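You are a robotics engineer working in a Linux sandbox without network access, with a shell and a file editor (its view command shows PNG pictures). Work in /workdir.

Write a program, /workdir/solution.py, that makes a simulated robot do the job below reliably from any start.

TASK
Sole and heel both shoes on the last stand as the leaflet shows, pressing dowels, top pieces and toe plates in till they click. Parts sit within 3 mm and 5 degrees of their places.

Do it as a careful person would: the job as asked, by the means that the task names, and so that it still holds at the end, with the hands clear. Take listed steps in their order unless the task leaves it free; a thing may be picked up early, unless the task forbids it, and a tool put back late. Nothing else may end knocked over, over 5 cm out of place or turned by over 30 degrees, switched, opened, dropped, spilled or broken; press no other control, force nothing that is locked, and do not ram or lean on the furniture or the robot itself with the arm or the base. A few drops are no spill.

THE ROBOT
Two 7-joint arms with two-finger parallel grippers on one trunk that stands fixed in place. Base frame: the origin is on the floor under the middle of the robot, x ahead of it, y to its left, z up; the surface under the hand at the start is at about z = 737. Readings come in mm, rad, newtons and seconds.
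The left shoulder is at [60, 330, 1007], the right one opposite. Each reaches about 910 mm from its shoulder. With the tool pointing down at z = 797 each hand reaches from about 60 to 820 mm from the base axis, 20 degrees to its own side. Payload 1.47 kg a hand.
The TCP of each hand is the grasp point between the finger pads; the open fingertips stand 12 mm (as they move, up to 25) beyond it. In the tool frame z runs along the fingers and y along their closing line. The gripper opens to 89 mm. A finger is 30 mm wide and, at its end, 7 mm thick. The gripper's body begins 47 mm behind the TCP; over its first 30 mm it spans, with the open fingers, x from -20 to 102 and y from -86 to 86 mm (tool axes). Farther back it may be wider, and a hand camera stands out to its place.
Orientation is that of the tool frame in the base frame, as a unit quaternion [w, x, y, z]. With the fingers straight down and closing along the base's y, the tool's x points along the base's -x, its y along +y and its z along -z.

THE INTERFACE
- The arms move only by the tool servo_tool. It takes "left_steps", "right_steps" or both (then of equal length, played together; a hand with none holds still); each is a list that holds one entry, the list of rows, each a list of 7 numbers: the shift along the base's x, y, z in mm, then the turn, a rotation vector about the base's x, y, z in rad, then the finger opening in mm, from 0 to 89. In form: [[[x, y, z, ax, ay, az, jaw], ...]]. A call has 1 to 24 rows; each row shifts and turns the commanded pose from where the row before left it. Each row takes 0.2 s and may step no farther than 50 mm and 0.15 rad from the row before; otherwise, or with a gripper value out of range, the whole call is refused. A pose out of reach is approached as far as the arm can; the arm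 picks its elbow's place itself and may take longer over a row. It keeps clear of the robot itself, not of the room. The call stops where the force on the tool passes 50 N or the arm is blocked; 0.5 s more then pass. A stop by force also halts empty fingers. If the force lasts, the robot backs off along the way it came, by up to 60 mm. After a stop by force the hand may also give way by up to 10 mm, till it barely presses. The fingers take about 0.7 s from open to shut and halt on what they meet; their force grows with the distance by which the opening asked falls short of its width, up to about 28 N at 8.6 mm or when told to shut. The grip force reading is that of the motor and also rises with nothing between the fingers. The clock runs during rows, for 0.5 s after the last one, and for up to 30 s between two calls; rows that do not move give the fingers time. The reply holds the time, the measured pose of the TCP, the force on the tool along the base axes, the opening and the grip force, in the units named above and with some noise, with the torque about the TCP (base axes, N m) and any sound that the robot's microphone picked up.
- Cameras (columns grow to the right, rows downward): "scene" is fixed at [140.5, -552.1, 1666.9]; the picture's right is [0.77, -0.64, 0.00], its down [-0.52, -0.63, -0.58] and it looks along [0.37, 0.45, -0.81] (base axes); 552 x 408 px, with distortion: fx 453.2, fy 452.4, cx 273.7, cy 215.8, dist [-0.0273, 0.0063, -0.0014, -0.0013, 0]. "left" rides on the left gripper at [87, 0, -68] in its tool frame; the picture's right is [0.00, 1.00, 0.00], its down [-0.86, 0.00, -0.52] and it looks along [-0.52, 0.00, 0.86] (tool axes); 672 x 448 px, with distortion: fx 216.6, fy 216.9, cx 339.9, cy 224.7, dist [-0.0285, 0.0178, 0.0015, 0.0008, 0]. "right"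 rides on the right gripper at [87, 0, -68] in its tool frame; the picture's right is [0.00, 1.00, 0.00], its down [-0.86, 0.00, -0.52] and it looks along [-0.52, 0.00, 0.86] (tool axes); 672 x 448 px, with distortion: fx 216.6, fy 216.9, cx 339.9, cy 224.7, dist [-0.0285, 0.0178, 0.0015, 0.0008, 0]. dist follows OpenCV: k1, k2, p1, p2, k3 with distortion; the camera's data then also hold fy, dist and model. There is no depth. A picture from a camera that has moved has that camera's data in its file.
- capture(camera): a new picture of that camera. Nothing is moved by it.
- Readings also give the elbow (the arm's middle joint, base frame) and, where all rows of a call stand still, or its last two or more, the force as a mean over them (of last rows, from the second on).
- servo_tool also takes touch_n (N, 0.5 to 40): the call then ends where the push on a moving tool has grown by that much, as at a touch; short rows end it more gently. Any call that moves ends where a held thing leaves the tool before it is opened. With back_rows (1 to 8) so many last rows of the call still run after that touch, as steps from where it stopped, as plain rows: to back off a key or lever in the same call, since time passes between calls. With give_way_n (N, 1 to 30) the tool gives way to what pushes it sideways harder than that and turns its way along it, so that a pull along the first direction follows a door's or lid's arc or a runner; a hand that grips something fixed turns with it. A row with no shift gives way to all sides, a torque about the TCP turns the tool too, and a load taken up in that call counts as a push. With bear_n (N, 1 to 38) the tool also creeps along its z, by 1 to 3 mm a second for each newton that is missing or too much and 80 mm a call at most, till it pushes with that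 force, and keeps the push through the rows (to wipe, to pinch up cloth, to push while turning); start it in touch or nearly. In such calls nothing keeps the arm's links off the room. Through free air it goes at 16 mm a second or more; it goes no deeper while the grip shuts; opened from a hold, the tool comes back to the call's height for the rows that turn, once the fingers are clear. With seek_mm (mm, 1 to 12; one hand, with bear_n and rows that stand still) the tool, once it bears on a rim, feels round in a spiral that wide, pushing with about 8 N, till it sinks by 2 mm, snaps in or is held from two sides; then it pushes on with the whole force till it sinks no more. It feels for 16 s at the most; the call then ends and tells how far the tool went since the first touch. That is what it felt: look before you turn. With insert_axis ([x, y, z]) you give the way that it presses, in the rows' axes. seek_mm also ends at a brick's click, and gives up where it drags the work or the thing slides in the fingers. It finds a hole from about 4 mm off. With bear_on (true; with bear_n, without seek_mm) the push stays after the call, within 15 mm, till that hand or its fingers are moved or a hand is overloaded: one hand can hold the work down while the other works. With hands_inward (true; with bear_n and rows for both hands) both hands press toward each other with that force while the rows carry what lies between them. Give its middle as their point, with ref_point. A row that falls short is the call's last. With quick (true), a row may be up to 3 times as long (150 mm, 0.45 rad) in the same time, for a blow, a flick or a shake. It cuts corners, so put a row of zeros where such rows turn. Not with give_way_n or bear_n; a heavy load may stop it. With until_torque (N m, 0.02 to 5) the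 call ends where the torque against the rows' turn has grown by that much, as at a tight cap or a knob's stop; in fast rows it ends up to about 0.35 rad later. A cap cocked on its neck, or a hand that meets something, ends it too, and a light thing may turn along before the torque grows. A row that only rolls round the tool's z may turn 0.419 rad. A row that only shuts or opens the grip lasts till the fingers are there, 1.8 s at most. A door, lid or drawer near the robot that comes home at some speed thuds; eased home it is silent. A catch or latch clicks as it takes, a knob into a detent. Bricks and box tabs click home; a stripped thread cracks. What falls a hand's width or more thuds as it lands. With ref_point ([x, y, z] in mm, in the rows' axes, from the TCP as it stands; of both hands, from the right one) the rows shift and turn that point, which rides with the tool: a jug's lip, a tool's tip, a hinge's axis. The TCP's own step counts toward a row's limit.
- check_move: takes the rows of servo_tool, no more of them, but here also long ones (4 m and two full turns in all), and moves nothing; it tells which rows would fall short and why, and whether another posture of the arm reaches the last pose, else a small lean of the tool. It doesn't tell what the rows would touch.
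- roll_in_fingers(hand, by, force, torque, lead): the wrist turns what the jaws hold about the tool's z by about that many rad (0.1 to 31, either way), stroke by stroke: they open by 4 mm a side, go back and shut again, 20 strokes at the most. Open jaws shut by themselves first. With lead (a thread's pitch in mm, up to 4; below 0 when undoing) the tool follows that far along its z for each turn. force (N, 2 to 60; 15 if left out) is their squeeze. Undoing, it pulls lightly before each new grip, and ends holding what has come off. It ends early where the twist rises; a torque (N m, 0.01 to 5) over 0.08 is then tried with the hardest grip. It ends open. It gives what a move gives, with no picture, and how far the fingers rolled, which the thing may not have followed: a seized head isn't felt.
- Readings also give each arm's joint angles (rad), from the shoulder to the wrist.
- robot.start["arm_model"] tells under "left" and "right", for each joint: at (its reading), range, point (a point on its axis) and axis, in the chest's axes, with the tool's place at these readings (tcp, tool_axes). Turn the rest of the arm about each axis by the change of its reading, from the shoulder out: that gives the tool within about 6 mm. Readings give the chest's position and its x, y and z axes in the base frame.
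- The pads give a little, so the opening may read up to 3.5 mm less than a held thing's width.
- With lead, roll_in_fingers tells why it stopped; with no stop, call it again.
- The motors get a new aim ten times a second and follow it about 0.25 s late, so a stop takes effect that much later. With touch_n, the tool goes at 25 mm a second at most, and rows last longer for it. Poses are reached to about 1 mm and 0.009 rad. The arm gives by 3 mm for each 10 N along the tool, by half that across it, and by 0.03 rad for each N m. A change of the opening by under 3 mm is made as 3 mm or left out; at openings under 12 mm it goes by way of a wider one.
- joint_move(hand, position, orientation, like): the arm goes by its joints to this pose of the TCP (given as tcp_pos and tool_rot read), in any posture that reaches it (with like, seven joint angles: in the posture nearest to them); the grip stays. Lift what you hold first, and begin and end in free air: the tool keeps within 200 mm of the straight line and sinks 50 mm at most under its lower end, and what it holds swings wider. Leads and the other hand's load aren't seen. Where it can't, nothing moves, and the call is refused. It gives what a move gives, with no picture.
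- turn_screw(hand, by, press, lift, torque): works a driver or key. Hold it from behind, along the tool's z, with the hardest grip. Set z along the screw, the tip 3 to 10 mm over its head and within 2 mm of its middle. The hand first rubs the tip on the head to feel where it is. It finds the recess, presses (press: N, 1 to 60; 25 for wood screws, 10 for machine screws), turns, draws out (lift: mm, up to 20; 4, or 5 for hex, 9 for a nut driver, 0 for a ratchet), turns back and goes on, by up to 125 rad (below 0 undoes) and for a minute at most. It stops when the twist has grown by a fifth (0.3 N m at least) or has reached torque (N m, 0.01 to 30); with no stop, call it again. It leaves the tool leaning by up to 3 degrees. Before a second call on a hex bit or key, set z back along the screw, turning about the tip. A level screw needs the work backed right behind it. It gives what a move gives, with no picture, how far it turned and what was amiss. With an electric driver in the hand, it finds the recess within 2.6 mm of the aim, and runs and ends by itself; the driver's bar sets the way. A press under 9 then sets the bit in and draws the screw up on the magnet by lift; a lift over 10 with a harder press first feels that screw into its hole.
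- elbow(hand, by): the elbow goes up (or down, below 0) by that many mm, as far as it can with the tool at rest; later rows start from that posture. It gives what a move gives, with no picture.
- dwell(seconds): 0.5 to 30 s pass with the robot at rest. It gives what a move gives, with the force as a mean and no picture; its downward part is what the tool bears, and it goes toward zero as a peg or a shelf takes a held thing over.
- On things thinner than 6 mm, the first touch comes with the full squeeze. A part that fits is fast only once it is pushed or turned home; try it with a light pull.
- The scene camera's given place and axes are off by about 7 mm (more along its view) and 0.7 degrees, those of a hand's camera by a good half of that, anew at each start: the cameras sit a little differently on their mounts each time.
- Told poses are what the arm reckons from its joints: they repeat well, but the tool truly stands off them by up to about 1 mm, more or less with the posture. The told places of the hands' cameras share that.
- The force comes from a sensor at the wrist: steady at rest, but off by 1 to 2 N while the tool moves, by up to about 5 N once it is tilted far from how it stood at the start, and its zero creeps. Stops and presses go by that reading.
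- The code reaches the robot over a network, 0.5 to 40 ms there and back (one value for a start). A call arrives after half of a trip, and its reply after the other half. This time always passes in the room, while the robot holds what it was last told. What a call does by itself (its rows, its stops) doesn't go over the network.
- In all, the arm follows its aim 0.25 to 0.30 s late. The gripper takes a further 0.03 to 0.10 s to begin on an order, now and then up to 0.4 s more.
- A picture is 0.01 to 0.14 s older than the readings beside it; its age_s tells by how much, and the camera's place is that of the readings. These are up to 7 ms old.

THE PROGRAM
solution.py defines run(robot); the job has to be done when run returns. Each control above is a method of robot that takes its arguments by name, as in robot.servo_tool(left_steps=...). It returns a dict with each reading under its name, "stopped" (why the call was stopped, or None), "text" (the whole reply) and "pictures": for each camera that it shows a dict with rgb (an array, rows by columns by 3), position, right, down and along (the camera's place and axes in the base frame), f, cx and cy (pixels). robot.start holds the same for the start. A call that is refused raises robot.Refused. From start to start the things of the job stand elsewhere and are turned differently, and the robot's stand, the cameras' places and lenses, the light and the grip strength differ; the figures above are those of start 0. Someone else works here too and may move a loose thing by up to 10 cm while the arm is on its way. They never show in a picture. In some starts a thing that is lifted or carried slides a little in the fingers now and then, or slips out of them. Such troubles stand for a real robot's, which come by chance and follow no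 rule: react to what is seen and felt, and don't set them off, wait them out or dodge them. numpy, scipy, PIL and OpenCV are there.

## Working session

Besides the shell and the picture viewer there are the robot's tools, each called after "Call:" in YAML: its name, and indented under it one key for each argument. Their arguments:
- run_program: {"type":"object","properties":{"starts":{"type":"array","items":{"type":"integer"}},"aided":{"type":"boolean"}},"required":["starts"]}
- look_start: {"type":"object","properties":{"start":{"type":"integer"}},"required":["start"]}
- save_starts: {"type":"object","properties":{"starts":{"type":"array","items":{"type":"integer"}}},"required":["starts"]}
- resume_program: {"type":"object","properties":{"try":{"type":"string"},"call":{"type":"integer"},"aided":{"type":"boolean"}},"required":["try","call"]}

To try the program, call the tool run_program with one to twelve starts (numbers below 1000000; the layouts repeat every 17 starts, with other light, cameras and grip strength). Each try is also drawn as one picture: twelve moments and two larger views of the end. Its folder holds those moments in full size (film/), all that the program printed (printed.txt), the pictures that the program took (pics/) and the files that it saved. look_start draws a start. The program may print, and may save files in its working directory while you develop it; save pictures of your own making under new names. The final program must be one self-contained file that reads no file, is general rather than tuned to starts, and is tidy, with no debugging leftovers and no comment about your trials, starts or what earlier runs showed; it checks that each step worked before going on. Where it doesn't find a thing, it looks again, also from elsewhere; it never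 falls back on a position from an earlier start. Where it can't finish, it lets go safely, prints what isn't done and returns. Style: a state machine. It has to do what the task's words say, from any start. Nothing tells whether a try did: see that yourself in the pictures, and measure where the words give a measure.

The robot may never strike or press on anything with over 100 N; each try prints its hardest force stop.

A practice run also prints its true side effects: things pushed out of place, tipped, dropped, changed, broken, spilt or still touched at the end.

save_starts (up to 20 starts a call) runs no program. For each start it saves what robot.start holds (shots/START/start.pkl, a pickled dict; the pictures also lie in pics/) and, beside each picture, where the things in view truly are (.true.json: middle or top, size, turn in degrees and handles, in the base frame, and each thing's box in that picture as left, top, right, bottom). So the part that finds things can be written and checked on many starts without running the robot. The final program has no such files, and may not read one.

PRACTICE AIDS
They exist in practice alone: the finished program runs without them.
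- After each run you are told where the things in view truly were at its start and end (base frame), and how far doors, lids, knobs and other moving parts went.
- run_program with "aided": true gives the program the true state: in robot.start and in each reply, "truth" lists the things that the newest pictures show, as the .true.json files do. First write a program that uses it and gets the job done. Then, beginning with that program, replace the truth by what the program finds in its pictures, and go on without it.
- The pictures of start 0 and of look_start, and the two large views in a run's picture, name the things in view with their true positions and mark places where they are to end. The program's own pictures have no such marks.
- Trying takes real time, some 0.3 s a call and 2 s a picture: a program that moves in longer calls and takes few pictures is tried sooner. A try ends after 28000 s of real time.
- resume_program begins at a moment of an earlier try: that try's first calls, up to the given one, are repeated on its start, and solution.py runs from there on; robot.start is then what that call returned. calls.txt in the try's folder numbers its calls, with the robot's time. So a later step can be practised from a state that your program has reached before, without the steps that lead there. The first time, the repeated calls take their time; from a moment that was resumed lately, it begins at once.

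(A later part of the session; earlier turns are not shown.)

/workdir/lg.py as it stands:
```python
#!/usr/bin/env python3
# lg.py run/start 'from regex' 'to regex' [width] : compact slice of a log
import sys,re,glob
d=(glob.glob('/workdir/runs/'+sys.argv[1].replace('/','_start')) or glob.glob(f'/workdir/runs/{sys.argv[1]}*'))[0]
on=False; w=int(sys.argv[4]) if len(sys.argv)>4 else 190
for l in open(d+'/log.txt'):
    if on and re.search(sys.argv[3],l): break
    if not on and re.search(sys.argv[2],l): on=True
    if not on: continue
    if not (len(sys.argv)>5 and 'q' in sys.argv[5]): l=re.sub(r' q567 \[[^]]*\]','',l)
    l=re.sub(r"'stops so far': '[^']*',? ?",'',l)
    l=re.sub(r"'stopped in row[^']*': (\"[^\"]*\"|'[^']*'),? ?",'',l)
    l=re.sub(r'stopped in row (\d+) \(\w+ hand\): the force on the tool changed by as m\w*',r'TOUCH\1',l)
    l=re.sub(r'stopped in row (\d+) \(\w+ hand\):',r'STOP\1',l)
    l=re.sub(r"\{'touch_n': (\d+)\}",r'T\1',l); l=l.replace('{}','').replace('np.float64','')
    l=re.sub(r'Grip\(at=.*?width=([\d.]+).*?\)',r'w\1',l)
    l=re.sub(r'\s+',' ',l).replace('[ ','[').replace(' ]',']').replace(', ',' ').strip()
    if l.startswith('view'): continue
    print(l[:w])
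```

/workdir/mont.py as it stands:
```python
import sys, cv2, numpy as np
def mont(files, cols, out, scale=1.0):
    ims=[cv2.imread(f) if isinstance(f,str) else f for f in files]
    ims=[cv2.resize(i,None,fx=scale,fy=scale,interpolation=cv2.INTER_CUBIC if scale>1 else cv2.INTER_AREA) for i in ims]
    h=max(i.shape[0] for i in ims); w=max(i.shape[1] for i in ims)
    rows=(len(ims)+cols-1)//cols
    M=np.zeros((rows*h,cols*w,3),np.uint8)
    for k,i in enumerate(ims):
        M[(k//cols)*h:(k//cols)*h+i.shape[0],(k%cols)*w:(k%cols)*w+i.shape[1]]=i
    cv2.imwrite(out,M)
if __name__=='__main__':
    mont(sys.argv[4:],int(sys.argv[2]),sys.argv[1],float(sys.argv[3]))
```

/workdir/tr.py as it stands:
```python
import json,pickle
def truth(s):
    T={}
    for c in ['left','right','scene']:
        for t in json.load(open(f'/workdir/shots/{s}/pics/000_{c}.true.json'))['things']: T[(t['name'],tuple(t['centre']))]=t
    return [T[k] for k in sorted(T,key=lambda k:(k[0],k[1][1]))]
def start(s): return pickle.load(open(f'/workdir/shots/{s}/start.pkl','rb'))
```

```bash
cd /workdir && cat ds.py; grep -h "Setback" runs/063*/log.txt | sort | uniq -c; ./lg.py 063_start88 '== insert \[5\]' '== next_step \[5\]' 230
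```

```text
#!/usr/bin/env python3
# ds.py run[/start] [width]: drop-test summary, only steps that gave up or had many setbacks
import sys,re,glob
from collections import Counter
pat=sys.argv[1].replace('/','_start'); W=int(sys.argv[2]) if len(sys.argv)>2 else 330; drops=Counter(); fails=Counter()
SHORT={'there is no way':'NOWAY','not where it was':'notthere','does not lie as':'lies','do not get round':'notround','grip has missed':'missed','does not go in':'notin','does not go home':'nothome','sits badly':'badly','left the':'SLIP','askew':'askew','not in its place':'notplace','met something':'MET','force on the tool':'TOUCH','not get there':'noreach','blocked':'BLOCKED'}
for d in sorted(glob.glob('/workdir/runs/'+pat) or glob.glob('/workdir/runs/'+pat+'_*'),key=lambda d:int(d.split('start')[-1])):
    steps={}
    for l in open(d+'/log.txt'):
        m=re.match(r'== (\w+) \[(\d+)\] (.*) (left|right) call (\d+)',l)
        if m:
            name=m[3]; cur=steps.setdefault(int(m[2]),[name,f'{m[4][0].upper()} #{m[5]}'])
            if m[1]=='search': cur.append('S')
        elif l.startswith('>>>'):
            t=re.sub(r'\s+',' ',l[4:].strip()).replace('[ ','[').replace(' ]',']').replace('.','')
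            if t.startswith('DROP'): drops[name]+=1; cur.append('D'+t[5:])
            elif t.startswith(('FOUND','FALSE')): cur.append(re.sub(r' err \[(-?[01] ?){3}\]','',t).replace('FOUND ','F'))
            elif t.startswith('GIVE'): fails[name]+=1; cur.append('GIVEUP')
            elif 'via' in t: cur.append('via-'+t.split('via ')[1][:3])
            elif t.startswith('Setback') and 'dropped' not in t: cur.append('!'+next((v for k,v in SHORT.items() if k in t),t[9:50]))
            elif t.startswith('Traceback'): cur.append('!!!CRASH')
        elif 'leant' in l: cur.append('!!!LEANT')
    print('#',d.split('/')[-1])
    for k,v in steps.items():
        t=' '.join(v); t=re.sub(r'(S ){2,}',lambda m:f'S{len(m[0])//2} ',t)
        if 'GIVEUP' in t or t.count('!')>2 or '-a' in sys.argv: print(' ',k,t if len(t)<W else t[:W-40]+'…'+t[-38:])
print({k:f'{fails[k]}/{v}' for k,v in drops.items()})
      2 >>> Setback: stopped in row 6 (left hand): the held thing left the tool; the commanded pose is now the measured one
      3 >>> Setback: the cork filler does not go in
      1 >>> Setback: the dowel is not where it was
      1 >>> Setback: the grip has missed
== insert [5] dowel right call 194 real 433
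#195 t378 r 5 [-0.02 -0.5 -13.33] j0 T6 -> [440.1 -44.6 906.0] F [0.0 0.3 0.2] o 8.0 g 28.2 E1/3/426
#196 t380 r 8 [0. 0. -7.5] j0 T4 -> [439.9 -44.6 899.8] F [-0.4 0.1 2.4] o 8.0 g 28.3 E1/3/424
#197 t382 r 6 [-1.6 -1.2 -11.] j0 T8 -> [440.2 -44.7 895.2] F [-0.2 0.3 0.5] o 8.0 g 27.8 E1/4/421 TOUCH6
#198 t383 r 5 [-1.85 -0.86 -7.57] j0 T8 -> [440.0 -44.7 895.2] F [0.2 0.4 0.8] o 8.0 g 27.8 E1/3/420 TOUCH5
>>> wiggle 4.6
#199 t386 r 10 [0. 0. 0.] j0 {'bear_n': 11 'give_way_n': 1} -> [440.5 -44.3 894.7] F [0.0 -0.1 9.6] o 8.0 g 27.9 E1/3/421
#200 t388 r 10 [0. 0. 0.] j0 {'bear_n': 1 'give_way_n': 1} -> [440.5 -44.3 894.7] F [0.1 0.7 0.8] o 8.0 g 28.0 E1/3/423
>>> seek 4.1
#201 t406 r 3 [0. 0. 0.] j0 {'bear_n': 10 'seek_mm': 2} -> [439.9 -44.6 891.6] F [2.4 2.2 6.0] o 7.7 g 27.7 E1/3/417 {'the right tool went since the first touch': [-0.5 -0.4 -3.1]}
#202 t408 r 10 [0. 0. 0.] j0 {'bear_n': 1 'give_way_n': 1} -> [440.2 -44.5 891.6] F [0.4 0.8 0.6] o 7.7 g 28.3 E1/3/421
>>> short dowel 1.0
== release [5] dowel right call 202 real 469
#203 t410 r 5 [0. 0. 0.] j21 -> [440.1 -44.7 891.3] F [0.1 0.5 0.3] o 20.8 g 0.1 E1/3/421
#204 t411 r 5 [0.2 0.15 32.7] j21 -> [439.7 -44.8 924.5] F [-0.2 0.3 0.1] o 20.8 g 0.0 E0/2/433
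== press [5] dowel right call 204 real 471
#205 t413 r 5 [0.61 0.57 -4.26] j0 -> [440.3 -44.2 920.4] F [0.1 0.3 0.3] o 0.0 g 22.8 E0/2/431
#206 t415 r 11 [0.01 -0.02 -20.13] j0 T4 -> [440.1 -44.1 909.0] F [-0.1 0.3 1.0] o 0.0 g 21.9 E0/2/427 TOUCH9
>>> before 2.8
#207 t418 r 10 [0. 0. 0.] j0 {'bear_n': 14 'give_way_n': 1} -> [441.2 -43.2 908.6] F [-0.7 0.2 13.8] o 0.0 g 22.3 E0/2/424
#208 t420 r 10 [0. 0. 0.] j0 {'bear_n': 26 'give_way_n': 1} -> [440.9 -43.2 905.5] F [-0.9 -0.5 25.3] o 0.0 g 22.4 E0/2/423 {'heard': 'snap'}
>>> pressed 1 26 -0.7
#209 t421 r 2 [5.19 3.91 32.2] j0 -> [441.7 -43.5 919.7] F [0.0 0.4 0.3] o 0.0 g 22.3 E1/2/433
```

```bash
cd /workdir && grep -n "Setback" runs/063*/log.txt | cut -c1-150; ./ds.py 063 260 -a | grep '!' ; grep -h "too hard\|force on the tool passed\|passes 50\|50 N" runs/063*/log.txt | head -3
```

```text
runs/063_start10/log.txt:242:>>> Setback: stopped in row 6 (left hand): the held thing left the tool; the commanded pose is now the measured one
runs/063_start61/log.txt:320:>>> Setback: the cork filler does not go in
runs/063_start61/log.txt:344:>>> Setback: the cork filler does not go in
runs/063_start78/log.txt:185:>>> Setback: stopped in row 6 (left hand): the held thing left the tool; the commanded pose is now the measured one
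runs/063_start78/log.txt:355:>>> Setback: the cork filler does not go in
runs/063_start78/log.txt:565:>>> Setback: the dowel is not where it was
runs/063_start92/log.txt:167:>>> Setback: the grip has missed
  1 shank L #105 !SLIP S via-set S
  3 cork filler R #119 !notin !notin S
  1 shank L #63 !SLIP S
  3 cork filler R #139 !notin
  7 dowel L #256 via-set !notthere S4 S
  1 shank L #58 !missed S
   #201 t433 r 10 [0. 0. 0.] j0 {'bear_n': 38, 'give_way_n': 1} -> [562.6, 21.8, 921.4] F [0.1, 0.5, 1.3] o 0.0 g 22.3 q567 [36. 29. -1. 86.  1. 64. 30.] E1/2/554 stopped in row 7 (right hand): the force on the tool passed its limit  {'heard': 'snap', 'stops so far': '1, the hardest at 60 N', 'stopped in row 7 (right hand)': 'the force on the tool passed its limit at 60 N (the readings are from after the stop); the commanded pose is now the measured one'}
   #269 t595 l 10 [0. 0. 0.] j0 {'bear_n': 38, 'give_way_n': 1} -> [555.1, 141.7, 921.6] F [-0.5, 0.5, 2.0] o 0.0 g 23.1 q567 [ 16.  14.   5. 108.  -2.  59.  27.] E-1/5/481 stopped in row 9 (left hand): the force on the tool passed its limit a {'heard': 'snap', 'stops so far': '2, the hardest at 60 N', 'stopped in row 9 (left hand)': 'the force on the tool passed its limit at 54 N (the readings are from after the stop); the commanded pose is now the measured one'}
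   #247 t524 l 10 [0. 0. 0.] j0 {'bear_n': 38, 'give_way_n': 1} -> [524.6, 138.6, 920.9] F [0.1, 0.0, 0.9] o 0.0 g 22.2 q567 [ 14.   9.   9. 114.  -2.  57.  -1.] E-2/6/455 stopped in row 5 (left hand): the force on the tool passed its limit a {'heard': 'snap', 'stops so far': '1, the hardest at 57 N', 'stopped in row 5 (left hand)': 'the force on the tool passed its limit at 57 N (the readings are from after the stop); the commanded pose is now the measured one'}
```

```bash
cd /workdir && ./lg.py 063_start61 '== approach \[3\]' '== next_step \[3\]' 210 | grep -v '^  *view' | head -120
```

```text
== approach [3] cork filler right call 120 real 294
plan right cost 100 w52.0 (False 0 -8 0) pick [632.55 -278.26 790.24] yaw 5.8 tilt 172.0 put [679.62 31.97 909.5] yaw 4.8 tilt 172.0
>>> HOLD r 100 52 (0 0 -8 0)
#121 t233 r 17 [217.53 102.76 -188.07] j65 -> [586.7 -338.4 837.7] F [0.0 0.0 0.5] o 65.3 g 0.1 E4/17/423
fit cork filler v[27] q0.97 s1.00 [485.09 -293.03 771.11] yaw 5.8 tilt 0.7 d [-0.36 -0.22 0.1] [-0.65 0.15 0.08]
#123 t235 r 7 [43.02 60.08 -28.88] j65 -> [629.4 -278.3 808.8] F [0.3 0.1 0.4] o 65.3 g 0.1 E6/22/465
fit cork filler v[27 28] q0.98 s1.00 [485. -292.39 769.54] yaw 5.7 tilt 0.6 d [-0.03 0.13 -0.15] [0.16 -0.49 -0.18]
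fit cork filler v[27 28] q0.98 s1.00 [485.04 -292.51 770.2] yaw 5.7 tilt 0.0 d [0.03 -0.01 -0.06] [-0.04 -0.03 0.03]
== grasp [3] cork filler right call 124 real 300
#125 t237 r 6 [2.64 -0.03 -18.69] j65 T5 -> [631.9 -278.3 790.7] F [-0.1 0.1 0.4] o 65.3 g 0.0 E5/21/464
#126 t238 r 3 [0.16 -0.02 -0.35] j65 T5 -> [632.0 -278.4 789.6] F [0.0 0.0 0.2] o 65.3 g 0.1 E5/21/464
#127 t240 r 3 [0.1 0.04 0.31] j65 T5 -> [632.4 -278.1 790.7] F [-0.1 -0.1 0.2] o 65.3 g 0.0 E5/21/465
#128 t241 r 3 [-0.14 -0.14 -0.35] j65 T5 -> [632.3 -278.6 790.6] F [-0.1 0.4 0.2] o 65.3 g 0.0 E6/22/466
#129 t242 r 3 [-0.08 0.16 -0.29] j65 T5 -> [632.4 -278.8 789.3] F [0.2 -0.1 0.2] o 65.3 g 0.0 E5/21/465
#130 t244 r 8 [0. 0. 0.] j40 -> [632.4 -278.7 789.6] F [0.1 0.0 0.3] o 51.8 g 27.0 E5/20/465
#131 t246 r 5 [0.23 -0.36 29.48] j40 -> [632.5 -279.7 819.5] F [0.1 -0.2 0.0] o 51.8 g 27.0 E5/19/469
== carry [3] cork filler right call 131 real 312
#132 t251 r 24 [47.76 312.22 106.48] j40 -> [680.2 32.9 925.6] F [0.0 0.1 0.4] o 51.8 g 26.5 E5/6/629
== align [3] cork filler right call 132 real 319
fit cork filler v[29] q0.33 s0.70 [533.46 15.06 905.28] yaw 6.7 tilt 0.5 d [0.02 0.04 -0.03] [-0.21 -0.02 1.59]
fit cork filler v[29] q0.42 s0.71 [533.29 16.53 905.57] yaw 6.2 tilt 0.1 d [-0.02 0.16 -0.48] [-0.08 0.61 1.11]
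fit cork filler v[29] q0.35 s0.72 [533.19 16.91 902.84] yaw 6.1 tilt 0.5 d [-0.06 0.14 0.46] [-0.02 0.02 0.96]
fit cork filler v[29] q0.34 s0.73 [533.12 17.24 900.13] yaw 6.0 tilt 1.1 d [-0.09 0.12 1.46] [0.04 -0.58 0.84]
fit cork filler v[29] q0.53 s0.68 [534.08 15.53 923.34] yaw 6.7 tilt 5.2 d [-0.22 0.41 1.9] [-0.56 5.69 1.59]
fit cork filler v[29] q0.50 s0.68 [533.26 16.47 915.22] yaw 6.4 tilt 3.0 d [-0.82 0.4 3.32] [-0.89 3.31 1.26]
fit cork filler v[29] q0.51 s0.68 [533.3 16.48 915.56] yaw 6.4 tilt 3.0 d [4.27 0.9 3.26] [-0.77 3.37 1.26]
fit cork filler v[29] q0.53 s0.68 [533.37 16.45 915.27] yaw 6.4 tilt 2.8 d [-5.48 -0.02 1.94] [-0.76 3.22 1.27]
>>> slid [-0.22 0.41 1.9] [0.21 -5.72 -1.57]
fit shoes v[29] q0.86 s0.66 [532.91 19.38 872.83] yaw 5.0 tilt 0.1 d [0.09 -0.1 0.69] [-0.03 0.11 0.02]
== insert [3] cork filler right call 133 real 320
#134 t253 r 5 [-1.49 -0.47 -16.04] j40 T6 -> [679.1 33.3 912.8] F [-0.5 -0.3 3.9] o 51.8 g 26.0 E7/15/605
#135 t254 r 3 [-0.22 -0.62 -1.85] j40 T6 -> [679.1 33.3 912.7] F [-0.4 0.4 5.5] o 51.8 g 26.8 E7/15/606
#136 t255 r 3 [-0.22 -0.62 -1.79] j40 T6 -> [678.9 33.1 912.7] F [1.0 1.2 6.1] o 51.8 g 26.5 E8/16/605
#137 t256 r 3 [-0.1 -0.5 -1.79] j40 T6 -> [678.9 33.2 912.7] F [-1.5 1.1 8.6] o 51.8 g 26.5 E7/15/606
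#138 t258 r 3 [-0.1 -0.56 -1.79] j40 T6 -> [678.8 33.1 912.7] F [-0.8 2.1 9.9] o 51.8 g 26.6 E8/15/605
#139 t259 r 8 [0. 0. -7.5] j40 T4 -> [678.5 31.5 913.0] F [0.1 0.1 0.2] o 51.8 g 26.2 E7/15/602 TOUCH6
>>> short cork filler 9.8
#140 t260 r 3 [0. 0. 14.] j40 -> [678.6 29.6 926.6] F [0.0 0.1 -0.2] o 51.8 g 26.8 E7/15/608
>>> Setback: the cork filler does not go in
== recover [3] cork filler right call 140 real 332
== carry [3] cork filler right call 140 real 332
#141 t261 r 2 [-0.01 2.74 -3.99] j40 -> [678.3 32.4 922.3] F [0.2 0.2 0.0] o 51.8 g 26.8 E7/14/607
== align [3] cork filler right call 141 real 333
fit cork filler v[30] q0.54 s0.68 [532.5 19.04 907.34] yaw 5.2 tilt 0.4 d [-0.01 0.03 0.01] [-0.08 -0. 0.36]
fit cork filler v[30] q0.57 s0.68 [532.46 19.66 907.64] yaw 5.0 tilt 0.5 d [-0.01 0.12 1.18] [-0. 0.05 0.17]
fit cork filler v[30] q0.56 s0.68 [532.44 19.69 907.51] yaw 5.0 tilt 0.5 d [-0.04 0.12 2.77] [-0.01 0.15 0.16]
fit cork filler v[30] q0.45 s0.68 [532.45 19.28 904.77] yaw 5.1 tilt 0.3 d [-0.04 0.09 3.27] [0.02 -0.29 0.3]
fit cork filler v[30] q0.64 s0.68 [532.27 23.39 911.26] yaw 3.8 tilt 1.6 d [-0.04 0.51 0.6] [0.33 1.22 -1.03]
fit cork filler v[30] q0.62 s0.67 [532.12 23.11 907.86] yaw 3.9 tilt 0.7 d [-0.82 0.41 2.6] [0.03 0.31 -0.93]
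fit cork filler v[30] q0.63 s0.67 [532.14 22.98 908.39] yaw 3.9 tilt 0.8 d [4.27 0.71 2.97] [0.08 0.44 -0.89]
fit cork filler v[30] q0.63 s0.67 [532.2 22.97 908.33] yaw 3.9 tilt 0.8 d [-5.37 0.14 0.79] [0.06 0.36 -0.88]
fit shoes v[30] q0.81 s0.67 [533.14 19.02 872.91] yaw 5.0 tilt 0.2 d [0.28 -0.39 1.33] [0.08 -0.2 0.07]
== insert [3] cork filler right call 142 real 334
#143 t263 r 4 [0.37 -0.36 -11.83] j40 T6 -> [679.0 32.7 912.9] F [-0.1 -0.2 3.3] o 51.8 g 26.0 E8/16/604
#144 t264 r 3 [-0.13 -0.41 -1.38] j40 T6 -> [678.9 32.6 913.0] F [-0.2 0.7 4.5] o 51.8 g 26.4 E7/15/604
#145 t265 r 3 [-0.07 -0.35 -1.44] j40 T6 -> [678.9 32.7 912.9] F [-0.2 0.6 5.9] o 51.8 g 26.4 E8/16/604
#146 t266 r 3 [-0.07 -0.41 -1.38] j40 T6 -> [679.3 32.5 913.0] F [-0.1 0.6 6.9] o 51.8 g 26.6 E7/15/604
#147 t267 r 3 [-0.31 -0.29 -1.44] j40 T6 -> [679.2 32.4 913.1] F [0.0 1.8 8.6] o 51.8 g 26.3 E7/15/603
#148 t269 r 8 [0. 0. -7.5] j40 T4 -> [678.6 31.6 913.0] F [0.3 0.1 0.2] o 51.8 g 26.7 E7/15/602 TOUCH5
>>> short cork filler 8.9
#149 t270 r 3 [0. 0. 14.] j40 -> [678.5 30.8 927.0] F [-0.2 0.0 0.0] o 51.8 g 26.6 E7/14/606
>>> Setback: the cork filler does not go in
== recover [3] cork filler right call 149 real 345
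== carry [3] cork filler right call 149 real 345
== set_down [3] cork filler right call 149 real 345
#150 t276 r 24 [-47.87 -308.57 -111.08] j40 -> [630.1 -278.1 815.3] F [0.1 -0.3 0.3] o 51.8 g 26.9 E5/19/442
#151 t277 r 4 [0.32 0.2 -9.63] j40 T4 -> [630.7 -277.4 805.4] F [0.0 0.0 0.2] o 51.8 g 26.6 E5/20/441
#152 t278 r 3 [-0.04 -0.22 0.31] j40 T4 -> [630.7 -277.5 805.7] F [-0.1 0.0 0.2] o 51.8 g 26.3 E5/20/441
#153 t281 r 21 [0. 0. -31.] j40 T4 -> [630.6 -278.1 790.8] F [0.3 0.0 0.4] o 51.8 g 26.5 E5/21/440 TOUCH13
#154 t284 r 8 [0. 0. 0.] j65 -> [630.7 -277.9 790.7] F [0.0 -0.3 0.5] o 64.6 g 0.0 E5/20/440
#155 t286 r 4 [0. 0. 20.6] j65 -> [630.7 -277.8 811.5] F [0.1 -0.1 -0.1] o 64.6 g 0.1 E5/20/440
== start_afresh [3] cork filler right call 155 real 365
== recover [3] cork filler right call 155 real 365
== find [3] cork filler right call 155 real 365
== search [3] cork filler right call 155 real 365
#156 t288 r 11 [-10.55 -17.52 56.36] j89 -> [619.6 -295.4 866.9] F [0.3 -0.1 0.4] o 89.0 g 0.0 E-2/8/440
#158 t294 r 23 [4.86 36.48 1.96] j89 -> [624.5 -257.9 870.2] F [-0.3 0.1 0.1] o 89.0 g 0.0 E8/30/465
fit mat v[31 32] q0.00 s0.00 [629.74 403.15 755.15] yaw 14.2 tilt 0.0 d [0. 0. 0.] [0. 0. 0.]
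fit mat v[31 32] q0.00 s0.00 [629.74 403.15 755.15] yaw 14.2 tilt 0.0 d [0. 0. 0.] [0. 0. 0.]
fit mat v[31 32] q0.83 s0.69 [636.23 -198.67 755.6] yaw 5.8 tilt 0.0 d [-0.38 -0.29 0.45] [0.01 0.01 -0.04]
fit mat v[31 32] q0.83 s0.69 [636.23 -198.67 755.6] yaw 5.8 tilt 0.0 d [0.16 -5.65 0.45] [0.01 0.01 -0.04]
fit mat v[31 32] q0.50 s0.72 [643.25 -268.78 755.61] yaw 5.7 tilt 0.0 d [4.91 -0.1 0.46] [0. -0.03 -0.06]
fit mat v[31 32] q0.82 s0.69 [636.25 -198.65 755.59] yaw 5.8 tilt 0.0 d [-0.37 -0.27 0.45] [0.01 0.02 -0.03]
locate pale lift v[31 32] 1.9s [719.96 -182.09 772.28] yaw 5.7 tilt 0.0
locate cork filler v[31 32] 3.1s [485.25 -290.15 769.83] yaw 4.5 tilt 0.0
locate dowel v[31 32] 4.9s
== find [3] cork filler right call 159 real 382
== plan [3] cork filler right call 159 real 382
== approach [3] cork filler right call 159 real 383
plan right cost 104 w62.2 (False 180 -24 0) pick [646.78 -277.85 790.2] yaw 94.5 tilt 156.0 put [694.27 33.06 910.3] yaw 95.0 tilt 156.0
>>> HOLD r 104 62 (0 180 -24 0)
#160 t306 r 24 [-23.62 -75.06 -41.2] j75 -> [599.6 -332.7 828.7] F [0.3 0.3 -0.1] o 74.9 g 0.0 E-5/20/476
#161 t308 r 5 [-3.94 -12.51 -6.87] j75 -> [595.7 -345.4 821.9] F [-0.1 0.0 0.2] o 74.9 g 0.1 E-7/26/486
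fit cork filler v[33] q0.97 s1.00 [484.82 -289.72 770.5] yaw 4.5 tilt 0.1 d [-0.42 0.32 0.37] [-0.06 0.1 -0.04]
#163 t310 r 7 [51.32 60.36 -14.33] j75 -> [647.4 -284.6 807.3] F [0.1 0.0 0.3] o 74.9 g 0.0 E-10/33/527
fit cork filler v[33 34] q0.98 s1.00 [485.14 -289.95 770.9] yaw 4.4 tilt 0.5 d [0.33 -0.36 0.62] [0.52 -0.04 -0.05]
fit cork filler v[33 34] q0.97 s1.00 [485.13 -289.91 770.77] yaw 4.4 tilt 0.0 d [-0.01 0.03 -0.07] [0.02 0. 0.]
== grasp [3] cork filler right call 164 real 393
#165 t311 r 6 [-0.57 6.91 -16.29] j75 T5 -> [647.2 -277.9 791.3] F [0.3 0.0 0.2] o 74.9 g 0.1 E-10/34/526
#166 t314 r 8 [0. 0. 0.] j50 -> [647.3 -278.0 791.5] F [0.4 0.0 0.3] o 61.4 g 27.4 E-10/34/526
#167 t315 r 5 [0.62 -0.14 30.38] j50 -> [647.8 -277.8 821.6] F [0.3 -0.1 0.0] o 61.4 g 27.7 E-10/32/527
== carry [3] cork filler right call 167 real 402
#168 t321 r 24 [46.51 310.79 105.88] j50 -> [694.0 32.0 928.1] F [-0.1 -0.2 0.1] o 61.4 g 27.5 E-18/21/635
== align [3] cork filler right call 168 real 410
fit cork filler v[35] q0.80 s0.68 [532.4 19.79 907.7] yaw 4.7 tilt 0.3 d [-0.03 0.38 -0.22] [0.12 0.08 -0.27]
fit cork filler v[35] q0.83 s0.71 [532.53 18.55 905.84] yaw 5.0 tilt 0.1 d [0.03 -0.01 -0.82] [-0.1 -0.03 0.04]
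fit cork filler v[35] q0.83 s0.71 [532.53 18.55 905.69] yaw 5.0 tilt 0.1 d [0.03 -0.04 1.03] [-0.26 -0.04 0.03]
fit cork filler v[35] q0.83 s0.71 [532.53 18.5 905.52] yaw 5.0 tilt 0.3 d [0.03 -0.08 2.86] [-0.43 -0.06 0.03]
fit cork filler v[35] q0.84 s0.71 [532.64 18.38 905.22] yaw 5.1 tilt 0.5 d [0.12 0.07 -1.53] [0.29 -0.32 0.12]
fit cork filler v[35] q0.83 s0.74 [532.64 18.04 903.94] yaw 5.1 tilt 1.1 d [0.24 -1.53 -0.08] [-1.25 -0.45 0.12]
fit cork filler v[35] q0.83 s0.73 [532.6 18. 903.85] yaw 5.1 tilt 1.3 d [-0.24 3.38 0.95] [-1.4 -0.46 0.12]
fit cork filler v[35] q0.84 s0.71 [532.6 17.95 904.48] yaw 5.2 tilt 0.5 d [0.55 -5.45 -2.35] [-0.48 -0.43 0.22]
fit shoes v[35] q0.92 s0.62 [532.59 18.76 871.83] yaw 5.1 tilt 0.2 d [-0.28 -0.48 0.25] [0.08 -0.2 0.16]
== insert [3] cork filler right call 169 real 411
#170 t323 r 5 [-0.21 -0.09 -13.19] j50 T6 -> [693.9 32.1 914.4] F [0.2 0.1 0.1] o 61.4 g 27.4 E-18/23/633
#171 t325 r 8 [0. 0. -7.5] j50 T4 -> [693.9 32.2 912.2] F [0.1 0.0 1.2] o 61.4 g 27.6 E-18/23/632 TOUCH8
>>> short cork filler 4.0
== release [3] cork filler right call 171 real 415
#172 t328 r 8 [0. 0. 0.] j75 -> [693.7 32.2 912.0] F [0.3 0.0 0.4] o 74.9 g 0.0 E-18/23/632
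#173 t329 r 4 [0. 0. 20.6] j75 -> [693.5 32.6 932.6] F [0.2 0.0 0.0] o 74.9 g 0.1 E-18/20/637
```

```bash
cd /workdir && cat off.py; cat show.py; ./lg.py 063_start78 '== approach \[3\]' '== next_step \[3\]' 210 | grep -v '^  *view' | grep -v "fit mat" | head -60; grep -A1 "== approach \[3\]" runs/063_start{95,44,27,10}/log.txt | grep plan
```

```text
import glob,time,sys,pickle,zlib
OFFLINE=True; CONFIG={}
for f in sorted(glob.glob('/workdir/src/*.py')): exec(compile(open(f).read(),f,'exec'))
exec(compile(open('/workdir/dbg.py').read(),'dbg.py','exec'))
from tr import *
from mont import mont
SH=_SHAPES; ps=_ps; ST=_S; rawfit=_fit
def rd(run): return (glob.glob(f'/workdir/runs/{run}') or glob.glob('/workdir/runs/'+run.replace('/','_start')) or glob.glob(f'/workdir/runs/{run}*'))[0]
def view(run,n):
    d=pickle.load(open(f'{rd(run)}/view_{int(n):03d}.pkl','rb')); p=d['picture']; p['rgb']=cv2.imdecode(p['png'],1)[:,:,::-1]
    o=None
    if d['obstacles']: o=Obstacles.__new__(Obstacles); o.__dict__=d['obstacles']
    v=View(p,d['fix'],d['grey'],d['tool'],d['opening'],o); v.n=int(n); v.truth=d.get('truth'); return v
def snap(run,call=None):
    S=pickle.load(open(rd(run)+'/snaps.pkl','rb'))
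    class R: start=start(0)
    job=Job.__new__(Job); name,job.__dict__=_unpickle(zlib.decompress(S[call if call is not None else min(S)]),Link(R))
    for a in job.arms.values():
        if not hasattr(a,'model'): a.model,a.chest,a.room=R.start['arm_model'][a.side],frame(0,0,1007),job.bench.fixtures()
        a.rest=shifted(DOWN, a.shoulder + [310, -110 * MIRROR[a.side], 20])
    return job
def draw(im,v,shape,pose,c=(0,255,0),sc=1,o=(0,0)):
    P=apply(pose,shape.contour(v,pose)[0])
    for p,s in zip(v.project(P),v.shows(P)): cv2.circle(im,tuple(((p+.5-o)*sc-.5).round().astype(int)),0 if sc<2 else 1,c if s else (0,0,255),-1)
def image(v,sc=1): return cv2.resize(np.ascontiguousarray(v.rgb[:,:,::-1].astype(np.uint8)),None,fx=sc,fy=sc,interpolation=cv2.INTER_CUBIC if sc>1 else cv2.INTER_AREA)
if __name__=='__main__':
    # off.py cols scale run:n ...   (suffix - for no overlay)
    cols,sc=int(sys.argv[1]),float(sys.argv[2]); ims=[]
    for a in sys.argv[3:]:
        if ':' in a: run,a=a.split(':')
        v=view(run,a.rstrip('-')); im=image(v,sc)
        if not a.endswith('-'):
            for k,ns,pose in pickle.load(open(rd(run)+'/fits.pkl','rb')):
                if v.n in ns: draw(im,v,SH[k],pose,(0,255,0),sc)
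        cv2.putText(im,f'{run}:{a}',(5,20),0,0.6,(0,255,255),2); ims.append(im)
    mont(ims,cols,'/workdir/v/a.png')
import builtins; say=builtins.print
import sys,glob,pickle,cv2
from mont import mont
def load(run,n):
    f=glob.glob(f'runs/{run}*/cap_{int(n):03d}*')[0]; r=pickle.load(open(f,'rb')); return r
if __name__=='__main__':
    run=sys.argv[1]; cols=int(sys.argv[2]); sc=float(sys.argv[3])
    ims=[]
    for n in sys.argv[4:]:
        r=load(run,n); im=list(r['pictures'].values())[0]['rgb'][:,:,::-1].copy(); cv2.putText(im,n,(5,20),0,0.7,(0,255,255),2); ims.append(im)
    mont(ims,cols,'v/a.png',sc)
== approach [3] cork filler right call 140 real 321
plan right cost 99 w52.0 (False 0 -8 0) pick [632.36 -277.32 786.2] yaw 5.9 tilt 172.0 put [679.7 32.01 905.9] yaw 4.8 tilt 172.0
>>> HOLD r 99 52 (0 0 -8 0)
#141 t266 r 17 [214.52 103.25 -193.31] j65 -> [585.7 -336.3 834.0] F [-0.1 0.2 0.2] o 65.2 g 0.0 E4/15/421
fit cork filler v[31] q0.97 s1.00 [484.63 -292.37 767.] yaw 6.1 tilt 0.8 d [-0.69 0.04 -0.1] [-0.76 0.19 0.11]
#143 t268 r 7 [43.53 59.26 -29.4] j65 -> [629.5 -277.2 805.0] F [0.0 0.3 -0.1] o 65.2 g 0.0 E5/20/465
fit cork filler v[31 32] q0.96 s1.00 [484.58 -291.96 764.3] yaw 5.8 tilt 0.8 d [0.04 -0.24 -0.09] [0.44 -0.88 -0.24]
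fit cork filler v[31 32] q0.96 s1.00 [484.7 -292.21 765.89] yaw 5.9 tilt 0.0 d [0.08 -0.01 -0.17] [-0.03 -0.04 0.08]
== grasp [3] cork filler right call 144 real 327
#145 t270 r 6 [2.38 -0.37 -19.] j65 T5 -> [632.3 -277.5 785.7] F [-0.2 0.0 -0.3] o 65.2 g 0.0 E5/20/465
#146 t271 r 3 [-0.32 -0. 0.08] j65 T5 -> [631.4 -277.8 786.4] F [-0.2 0.3 0.0] o 65.2 g 0.0 E5/19/464
#147 t272 r 3 [0.22 0.18 -0.34] j65 T5 -> [631.8 -277.3 785.9] F [-0.3 0.1 -0.2] o 65.2 g 0.1 E5/20/464
#148 t275 r 8 [0. 0. 0.] j40 -> [631.7 -277.7 785.5] F [-0.1 0.5 0.3] o 51.5 g 26.2 E5/20/464
#149 t276 r 5 [-0.07 -0.2 29.66] j40 -> [631.5 -277.9 815.6] F [-0.4 0.1 0.2] o 51.5 g 25.9 E5/18/466
== carry [3] cork filler right call 149 real 337
#150 t282 r 24 [48.36 309.71 107.47] j40 -> [680.0 32.8 923.2] F [-0.1 0.3 -0.2] o 51.5 g 25.9 E5/7/630
== align [3] cork filler right call 150 real 345
fit cork filler v[33] q0.33 s0.68 [532.21 24.82 903.58] yaw 3.7 tilt 0.3 d [-0.08 -0.04 0.05] [0.14 0.02 -1.2]
fit cork filler v[33] q0.42 s0.67 [532.31 23.8 903.52] yaw 4.0 tilt 0.3 d [-0.03 -0.14 2.04] [0.06 -0.36 -0.88]
fit cork filler v[33] q0.37 s0.69 [532.35 23.77 901.39] yaw 4.0 tilt 0.2 d [-0.01 -0.14 0.76] [0.01 0.05 -0.86]
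fit cork filler v[33] q0.37 s0.70 [532.29 23.7 899.49] yaw 4.0 tilt 0.3 d [-0.05 -0.13 1.9] [0.04 -0.32 -0.84]
fit cork filler v[33] q0.57 s0.66 [534.01 26.01 926.76] yaw 3.2 tilt 7.2 d [0.29 -0.39 3.22] [-0.68 7.09 -1.7]
fit cork filler v[33] q0.56 s0.67 [532.68 27.68 914.63] yaw 2.6 tilt 3.7 d [-0.32 -0.39 3.9] [-0.45 3.6 -2.3]
fit cork filler v[33] q0.58 s0.68 [532.92 26.68 915.79] yaw 2.9 tilt 4.0 d [4.87 -0.03 3.81] [-0.36 3.94 -1.97]
fit cork filler v[33] q0.52 s0.68 [532.87 26.65 914.68] yaw 2.9 tilt 3.5 d [-4.93 -0.79 2.78] [-0.51 3.4 -1.94]
>>> slid [0.29 -0.39 3.22] [-0.35 -7.12 1.69]
fit shoes v[33] q0.93 s0.65 [532.63 19.29 868.88] yaw 5.1 tilt 0.0 d [0.16 -0.63 0.72] [0.03 0. -0.02]
== insert [3] cork filler right call 151 real 346
#152 t284 r 6 [-2.33 -1.55 -17.99] j40 T6 -> [677.3 31.6 909.5] F [-0.1 0.4 0.4] o 51.5 g 26.3 E6/14/595 TOUCH6
#153 t285 r 12 [0.31 -0.75 -11.85] j40 T4 -> [677.4 31.7 909.5] F [-0.1 0.3 0.8] o 51.5 g 26.0 E6/14/595 TOUCH5
>>> short cork filler 10.8
#154 t286 r 3 [0. 0. 14.] j40 -> [677.1 31.9 923.5] F [-0.2 0.5 0.0] o 51.5 g 25.9 E6/13/598
>>> Setback: the cork filler does not go in
== recover [3] cork filler right call 154 real 352
== carry [3] cork filler right call 154 real 352
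#155 t287 r 2 [0.35 -0.39 -5.57] j40 -> [677.4 30.8 917.5] F [-0.2 0.5 0.0] o 51.5 g 26.0 E6/13/596
== align [3] cork filler right call 155 real 353
fit cork filler v[34] q0.56 s0.66 [532.47 18.67 902.27] yaw 5.3 tilt 0.2 d [-0.06 -0.02 0.02] [-0.03 0.01 0.13]
fit cork filler v[34] q0.58 s0.66 [532.51 18.31 903.38] yaw 5.4 tilt 0.1 d [-0.05 -0.05 1.36] [-0.03 0.28 0.24]
fit cork filler v[34] q0.51 s0.67 [532.48 18.67 899.09] yaw 5.2 tilt 0.8 d [-0.03 -0.09 1.63] [0.07 -0.62 0.1]
fit cork filler v[34] q0.48 s0.69 [532.5 19.49 893.3] yaw 4.9 tilt 1.4 d [0.05 -0.08 -0.44] [0.13 -1.22 -0.19]
fit cork filler v[34] q0.65 s0.64 [532.71 14.74 907.03] yaw 6.5 tilt 1.5 d [-0.29 -0.36 0.33] [-0.63 1.53 1.42]
fit cork filler v[34] q0.69 s0.68 [533.9 13.98 884.53] yaw 6.8 tilt 5.4 d [-0.4 -0.48 -0.14] [0.61 -5.16 1.68]
fit cork filler v[34] q0.63 s0.67 [532.54 14.83 904.99] yaw 6.5 tilt 1.1 d [3.86 0.11 2.83] [-0.71 1.06 1.38]
fit cork filler v[34] q0.69 s0.68 [534.02 14. 884.6] yaw 6.8 tilt 5.5 d [-4.83 -0.99 -2.12] [0.59 -5.25 1.68]
>>> slid [0.39 -0.39 -3.04] [0.46 5.19 -1.61]
fit shoes v[34] q0.82 s0.68 [532.37 19.17 868.43] yaw 5.1 tilt 0.1 d [-0.12 -0.62 0.45] [0.05 -0.09 0.06]
== insert [3] cork filler right call 156 real 354
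#157 t289 r 4 [1.27 0.91 -8.23] j40 T6 -> [679.3 32.6 909.3] F [-0.1 0.3 -0.2] o 51.5 g 26.2 E6/10/619
#158 t290 r 3 [-0.37 -0.37 0.08] j40 T6 -> [678.2 32.3 909.1] F [0.1 0.1 -0.1] o 51.5 g 25.8 E5/9/618
#159 t291 r 3 [0.29 -0.19 0.2] j40 T6 -> [678.7 32.4 909.8] F [-0.3 0.0 0.1] o 51.5 g 25.6 E5/9/619
#160 t292 r 3 [-0.01 -0.25 -0.22] j40 T6 -> [678.4 32.0 909.0] F [0.1 0.2 -0.3] o 51.5 g 26.1 E6/10/616
#161 t294 r 8 [0. 0. -7.5] j40 T4 -> [678.8 31.6 908.6] F [0.0 0.1 0.4] o 51.5 g 26.7 E6/11/616 TOUCH6
>>> short cork filler 5.7
== release [3] cork filler right call 161 real 362
#162 t296 r 8 [0. 0. 0.] j65 -> [678.7 31.5 908.5] F [0.1 0.3 -0.1] o 64.7 g 0.0 E6/11/616
#163 t298 r 4 [0. 0. 20.6] j65 -> [678.5 31.5 928.7] F [0.0 0.0 -0.2] o 64.7 g 0.0 E6/9/621
== inspect [3] cork filler right call 163 real 364
fit cork filler v[35] q0.93 s1.00 [533.13 17.59 881.37] yaw 5.5 tilt 1.0 d [0.71 -0.7 0.53] [-0.21 -0.94 0.31]
fit cork filler v[35] q0.85 s1.00 [533.82 16.54 880.6] yaw 5.9 tilt 2.0 d [-2.73 -0.87 -0.05] [-0.67 -1.77 0.74]
runs/063_start95/log.txt-  plan right cost 98 w52.0 (False, 0, -8, 0) pick [ 632.61 -278.25  777.05] yaw 5.7 tilt 172.0 put [679.61  31.91 897.21] yaw 4.8 tilt 172.0
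runs/063_start44/log.txt-  plan right cost 98 w52.0 (False, 0, -8, 0) pick [ 632.12 -276.91  787.46] yaw 5.8 tilt 172.0 put [679.66  31.27 907.4 ] yaw 4.8 tilt 172.0
runs/063_start27/log.txt-  plan right cost 99 w52.0 (False, 0, -8, 0) pick [ 632.12 -278.04  787.95] yaw 5.6 tilt 172.0 put [679.51  31.76 908.19] yaw 4.8 tilt 172.0
runs/063_start10/log.txt-  plan right cost 101 w52.0 (False, 0, -8, 0) pick [ 632.12 -277.9   790.3 ] yaw 5.7 tilt 172.0 put [680.    33.09 910.5 ] yaw 4.8 tilt 172.0
```

```bash
cd /workdir && for s in 95 44 27 10; do ./lg.py 063_start$s '== align \[3\]' '== release \[3\]' 170 | grep -v '^  *view' | grep "fit cork\|short\|slid" | sed -n '1p;5p;9,12p'; done; python3 off.py 2 1.3 063_start61:29- 063_start61:30- 063_start78:33- 063_start61:28; grep -n "def fit_held" -A28 src/c_vision.py
```

```text
fit cork filler v[33] q0.89 s0.70 [532.46 16.93 893.88] yaw 5.9 tilt 0.2 d [0.15 0.04 -0.1] [-0.07 -0.05 0.74]
fit cork filler v[33] q0.63 s0.68 [532.83 17.12 911.44] yaw 5.9 tilt 5.3 d [-0.36 0.13 2.21] [-0.14 5.38 0.71]
>>> short cork filler 4.6
fit cork filler v[31] q0.74 s0.67 [532.21 20.07 903.43] yaw 5.0 tilt 0.3 d [0.21 0.01 -0.13] [0.05 -0.06 -0.05]
fit cork filler v[31] q0.77 s0.69 [532.39 18.81 903.34] yaw 5.4 tilt 0.4 d [0.28 -0.14 -0.52] [0.26 0.07 0.34]
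>>> short cork filler 4.0
fit cork filler v[31] q0.80 s0.70 [532.65 18.24 904.35] yaw 5.3 tilt 0.3 d [-0.07 0.01 0.01] [-0.04 0.03 0.38]
fit cork filler v[31] q0.81 s0.70 [532.44 18.78 904.71] yaw 5.1 tilt 0.6 d [-0.25 0.08 -0.27] [0.19 0.27 0.21]
>>> short cork filler 4.1
fit cork filler v[41] q0.53 s0.70 [532.9 21.4 906.47] yaw 4.6 tilt 0.1 d [0.01 -0.01 0.] [0.03 0.01 -0.25]
fit cork filler v[41] q0.54 s0.69 [533.13 20.45 917.36] yaw 4.9 tilt 3.3 d [-0.22 -0.13 1.27] [-0.43 3.39 0.07]
>>> short cork filler 4.4
197:def fit_held(shape, view, tool, held, bite, squash):
198-    """A part's pose in the tool's axes: as it was gripped, or else sunk in the fingers, or else slid anyhow."""
199-    pose = tool @ np.diag([1, squash, 1, 1]) @ held
200-    axes, level = tool[:3, :3], frame(yaw=yaw_of(tool @ frame(yaw=90)))[:3, :3]
201-    firm = fit(shape, [view], pose, [0.15, 0.05, 0.15, 0.2, 0.2, 0.6], 1.5, axes)
202-    sunk = surest(fit(shape, [view], shifted(pose, -depth * UP), [0.1, 0.15, 1.5, 1, 0.2, 0.6], 3, level)
203-                  for depth in (1, 3, 5))
204-    slid = surest(fit(shape, [view], shifted(pose, axes @ shift), [4, 0.3, 1.5, 1, 6, 3], 7, axes)
205-                  for shift in ((0, 0, 0), (0, 0, 3), (-5, 0, 2), (5, 0, 2)))
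206-    if shape.centre(sunk.pose)[2] < shape.centre(pose)[2] - 0.75 * bite:
207-        sunk = slid
208-    best = max(sunk.quality, slid.quality)
209-    seen = firm if firm.quality > best - 0.12 else sunk if sunk.quality > best - 0.06 else slid
210-    return seen._replace(pose=inverse(tool) @ seen.pose @ inverse(pose) @ tool @ held)
211-
212-
213-def pin_shows(view, face):
214-    """Whether a toe plate's grey pin stands on the face that has this pose; None where one can't tell."""
215-    pin, brass = (sample(view.tone, view.project(apply(face, points)))[:, 0]
216-                  for points in (grid((-1.5, 0, 1.5), (-1.5, 0, 1.5), (2,)), grid((-4, 0, 4), (-10, 10), (0,))))
217-    return pin.min() < 0.65 * np.median(brass) if np.median(brass) > 0.7 else None
218-
219-
220-def holes_show(view, face):
221-    """Whether a top piece's two dark holes lie in the face that has this pose."""
222-    middles = np.concatenate([grid(x + np.arange(-3, 4), np.arange(-3, 4), (0,)) for x in DOWEL_HOLES])
223-    rings = (middles[:, None] + radius * COMPASS @ np.eye(2, 3) for radius in (2, 7))
224-    inside, outside = (sample(view.tone, view.project(apply(face, ring)))[..., 2] for ring in rings)
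225-    return (np.percentile(outside, 25, 1) - inside.mean(1)).reshape(2, -1).max(1).min() > 0.18
```

View /workdir/v/a.png

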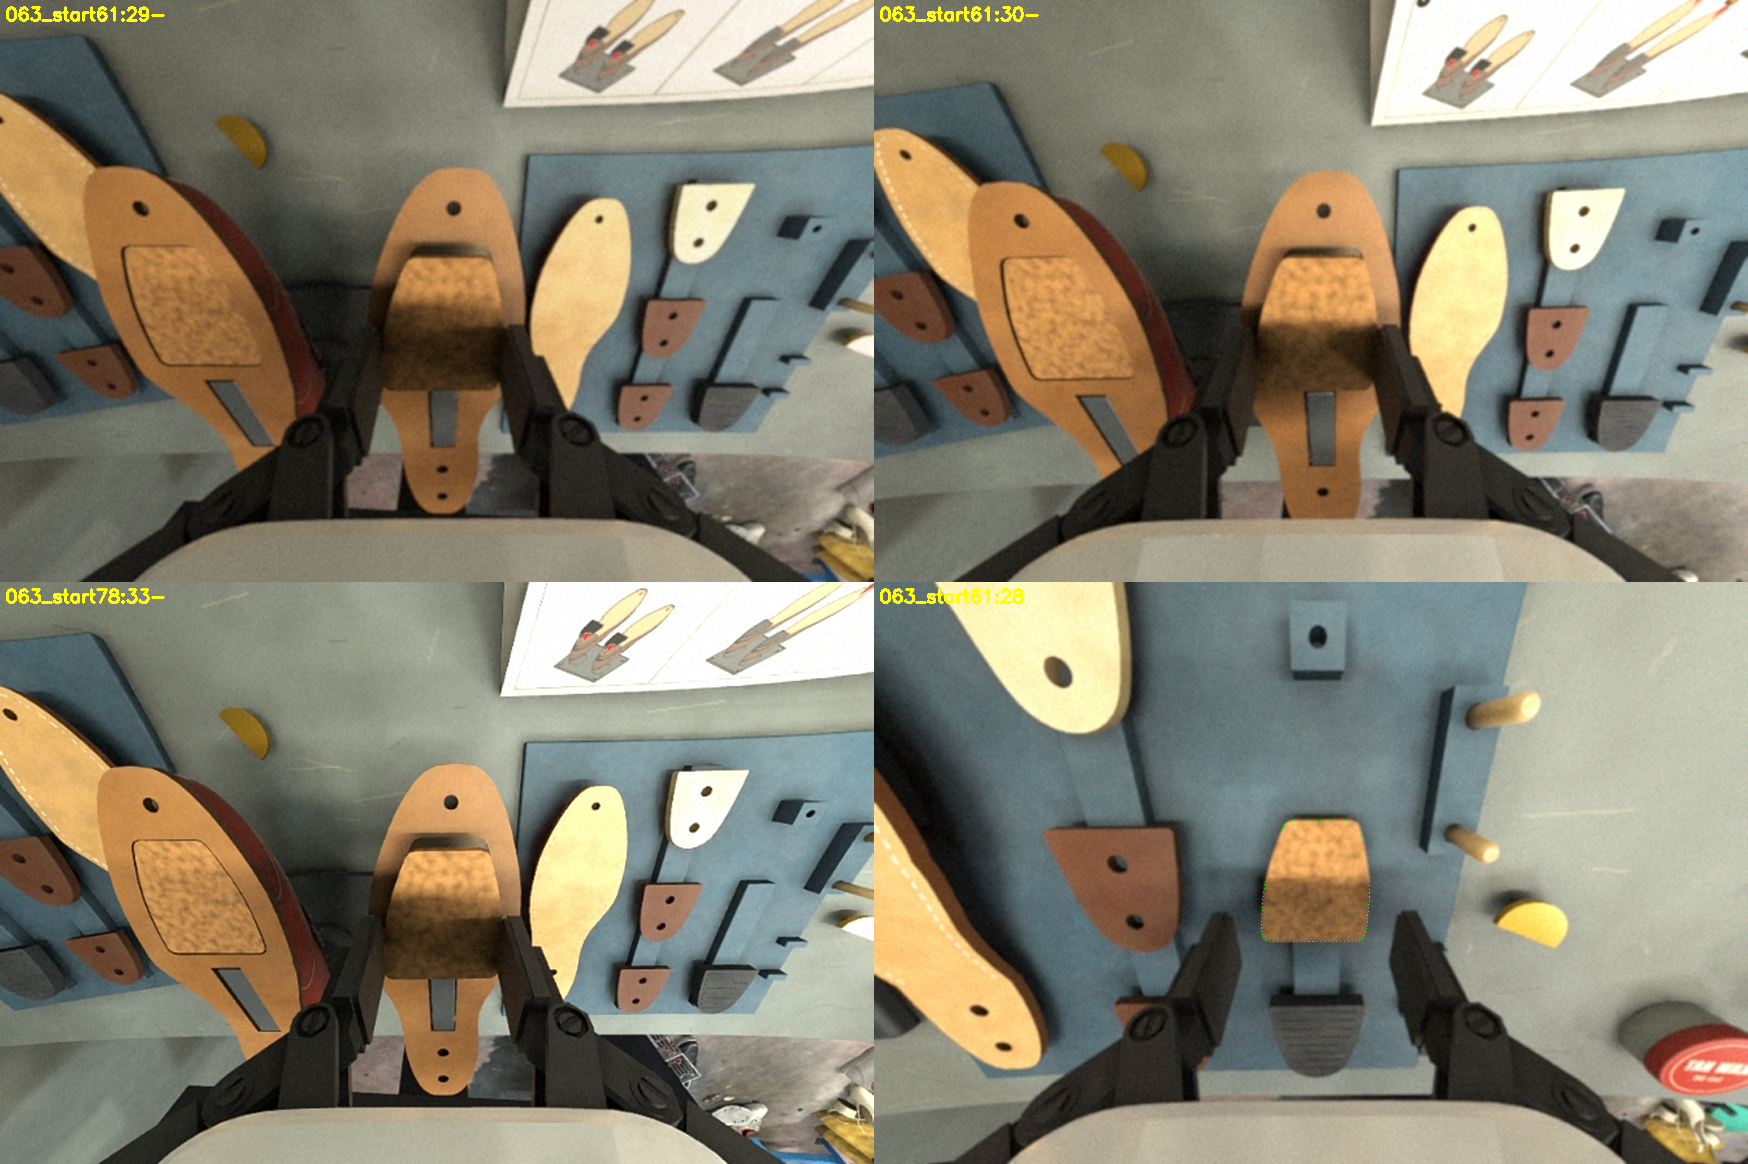

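```bash
cd /workdir && ./lg.py 063_start78 '== plan \[7\]' '== next_step \[7\]' 200 | grep -v '^  *view' | grep -v "fit mat" | grep "==\|>>>\|plan\|locate dowel" | head -70; grep -c ">>> tap" runs/063*/log.txt
```

```text
== plan [7] dowel left call 256 real 620
== approach [7] dowel left call 256 real 648
plan left cost 144 w8.0 (False 0 -16 0) pick [563.43 -70.41 790.61] yaw -162.7 tilt 164.2 put [667.32 173.94 910.99] yaw -55.2 tilt 164.0
>>> HOLD l 144 8 (0 0 -16 0) via set down
>>> Setback: the dowel is not where it was
== recover [7] dowel left call 259 real 670
== find [7] dowel left call 259 real 670
== search [7] dowel left call 259 real 670
locate dowel v[48 49] 2.0s
== find [7] dowel left call 265 real 687
== search [7] dowel left call 265 real 687
locate dowel v[50 51] 1.8s
== find [7] dowel left call 269 real 699
== search [7] dowel left call 269 real 699
locate dowel v[52 53] 2.3s
== find [7] dowel left call 273 real 711
== search [7] dowel left call 273 real 711
locate dowel v[54 55] 2.3s
== find [7] dowel left call 277 real 719
== search [7] dowel left call 277 real 719
locate dowel v[56 57] 2.3s [722.01 -329.05 772.91] yaw -0.0 tilt 0.0
== find [7] dowel left call 282 real 729
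== plan [7] dowel left call 282 real 729
== approach [7] dowel left call 282 real 730
plan right cost 86 w8.0 (False 0 0 0) pick [722.01 -329.05 801.99] yaw -0.0 tilt 180.0 put [551.72 142.08 910.23] yaw 5.1 tilt 180.0
== grasp [7] dowel left call 287 real 737
== carry [7] dowel left call 290 real 741
== align [7] dowel left call 292 real 748
== insert [7] dowel left call 293 real 749
>>> wiggle 5.2
>>> seek 4.5
>>> short dowel 0.8
== release [7] dowel left call 302 real 784
== press [7] dowel left call 304 real 786
>>> before 2.5
>>> pressed 1 26 -0.6
runs/063_start10/log.txt:0
runs/063_start27/log.txt:0
runs/063_start44/log.txt:0
runs/063_start61/log.txt:0
runs/063_start78/log.txt:0
runs/063_start88/log.txt:0
runs/063_start90/log.txt:0
runs/063_start92/log.txt:0
runs/063_start95/log.txt:0
runs/063_start96/log.txt:0
runs/063_start97/log.txt:0
runs/063_start98/log.txt:0
```

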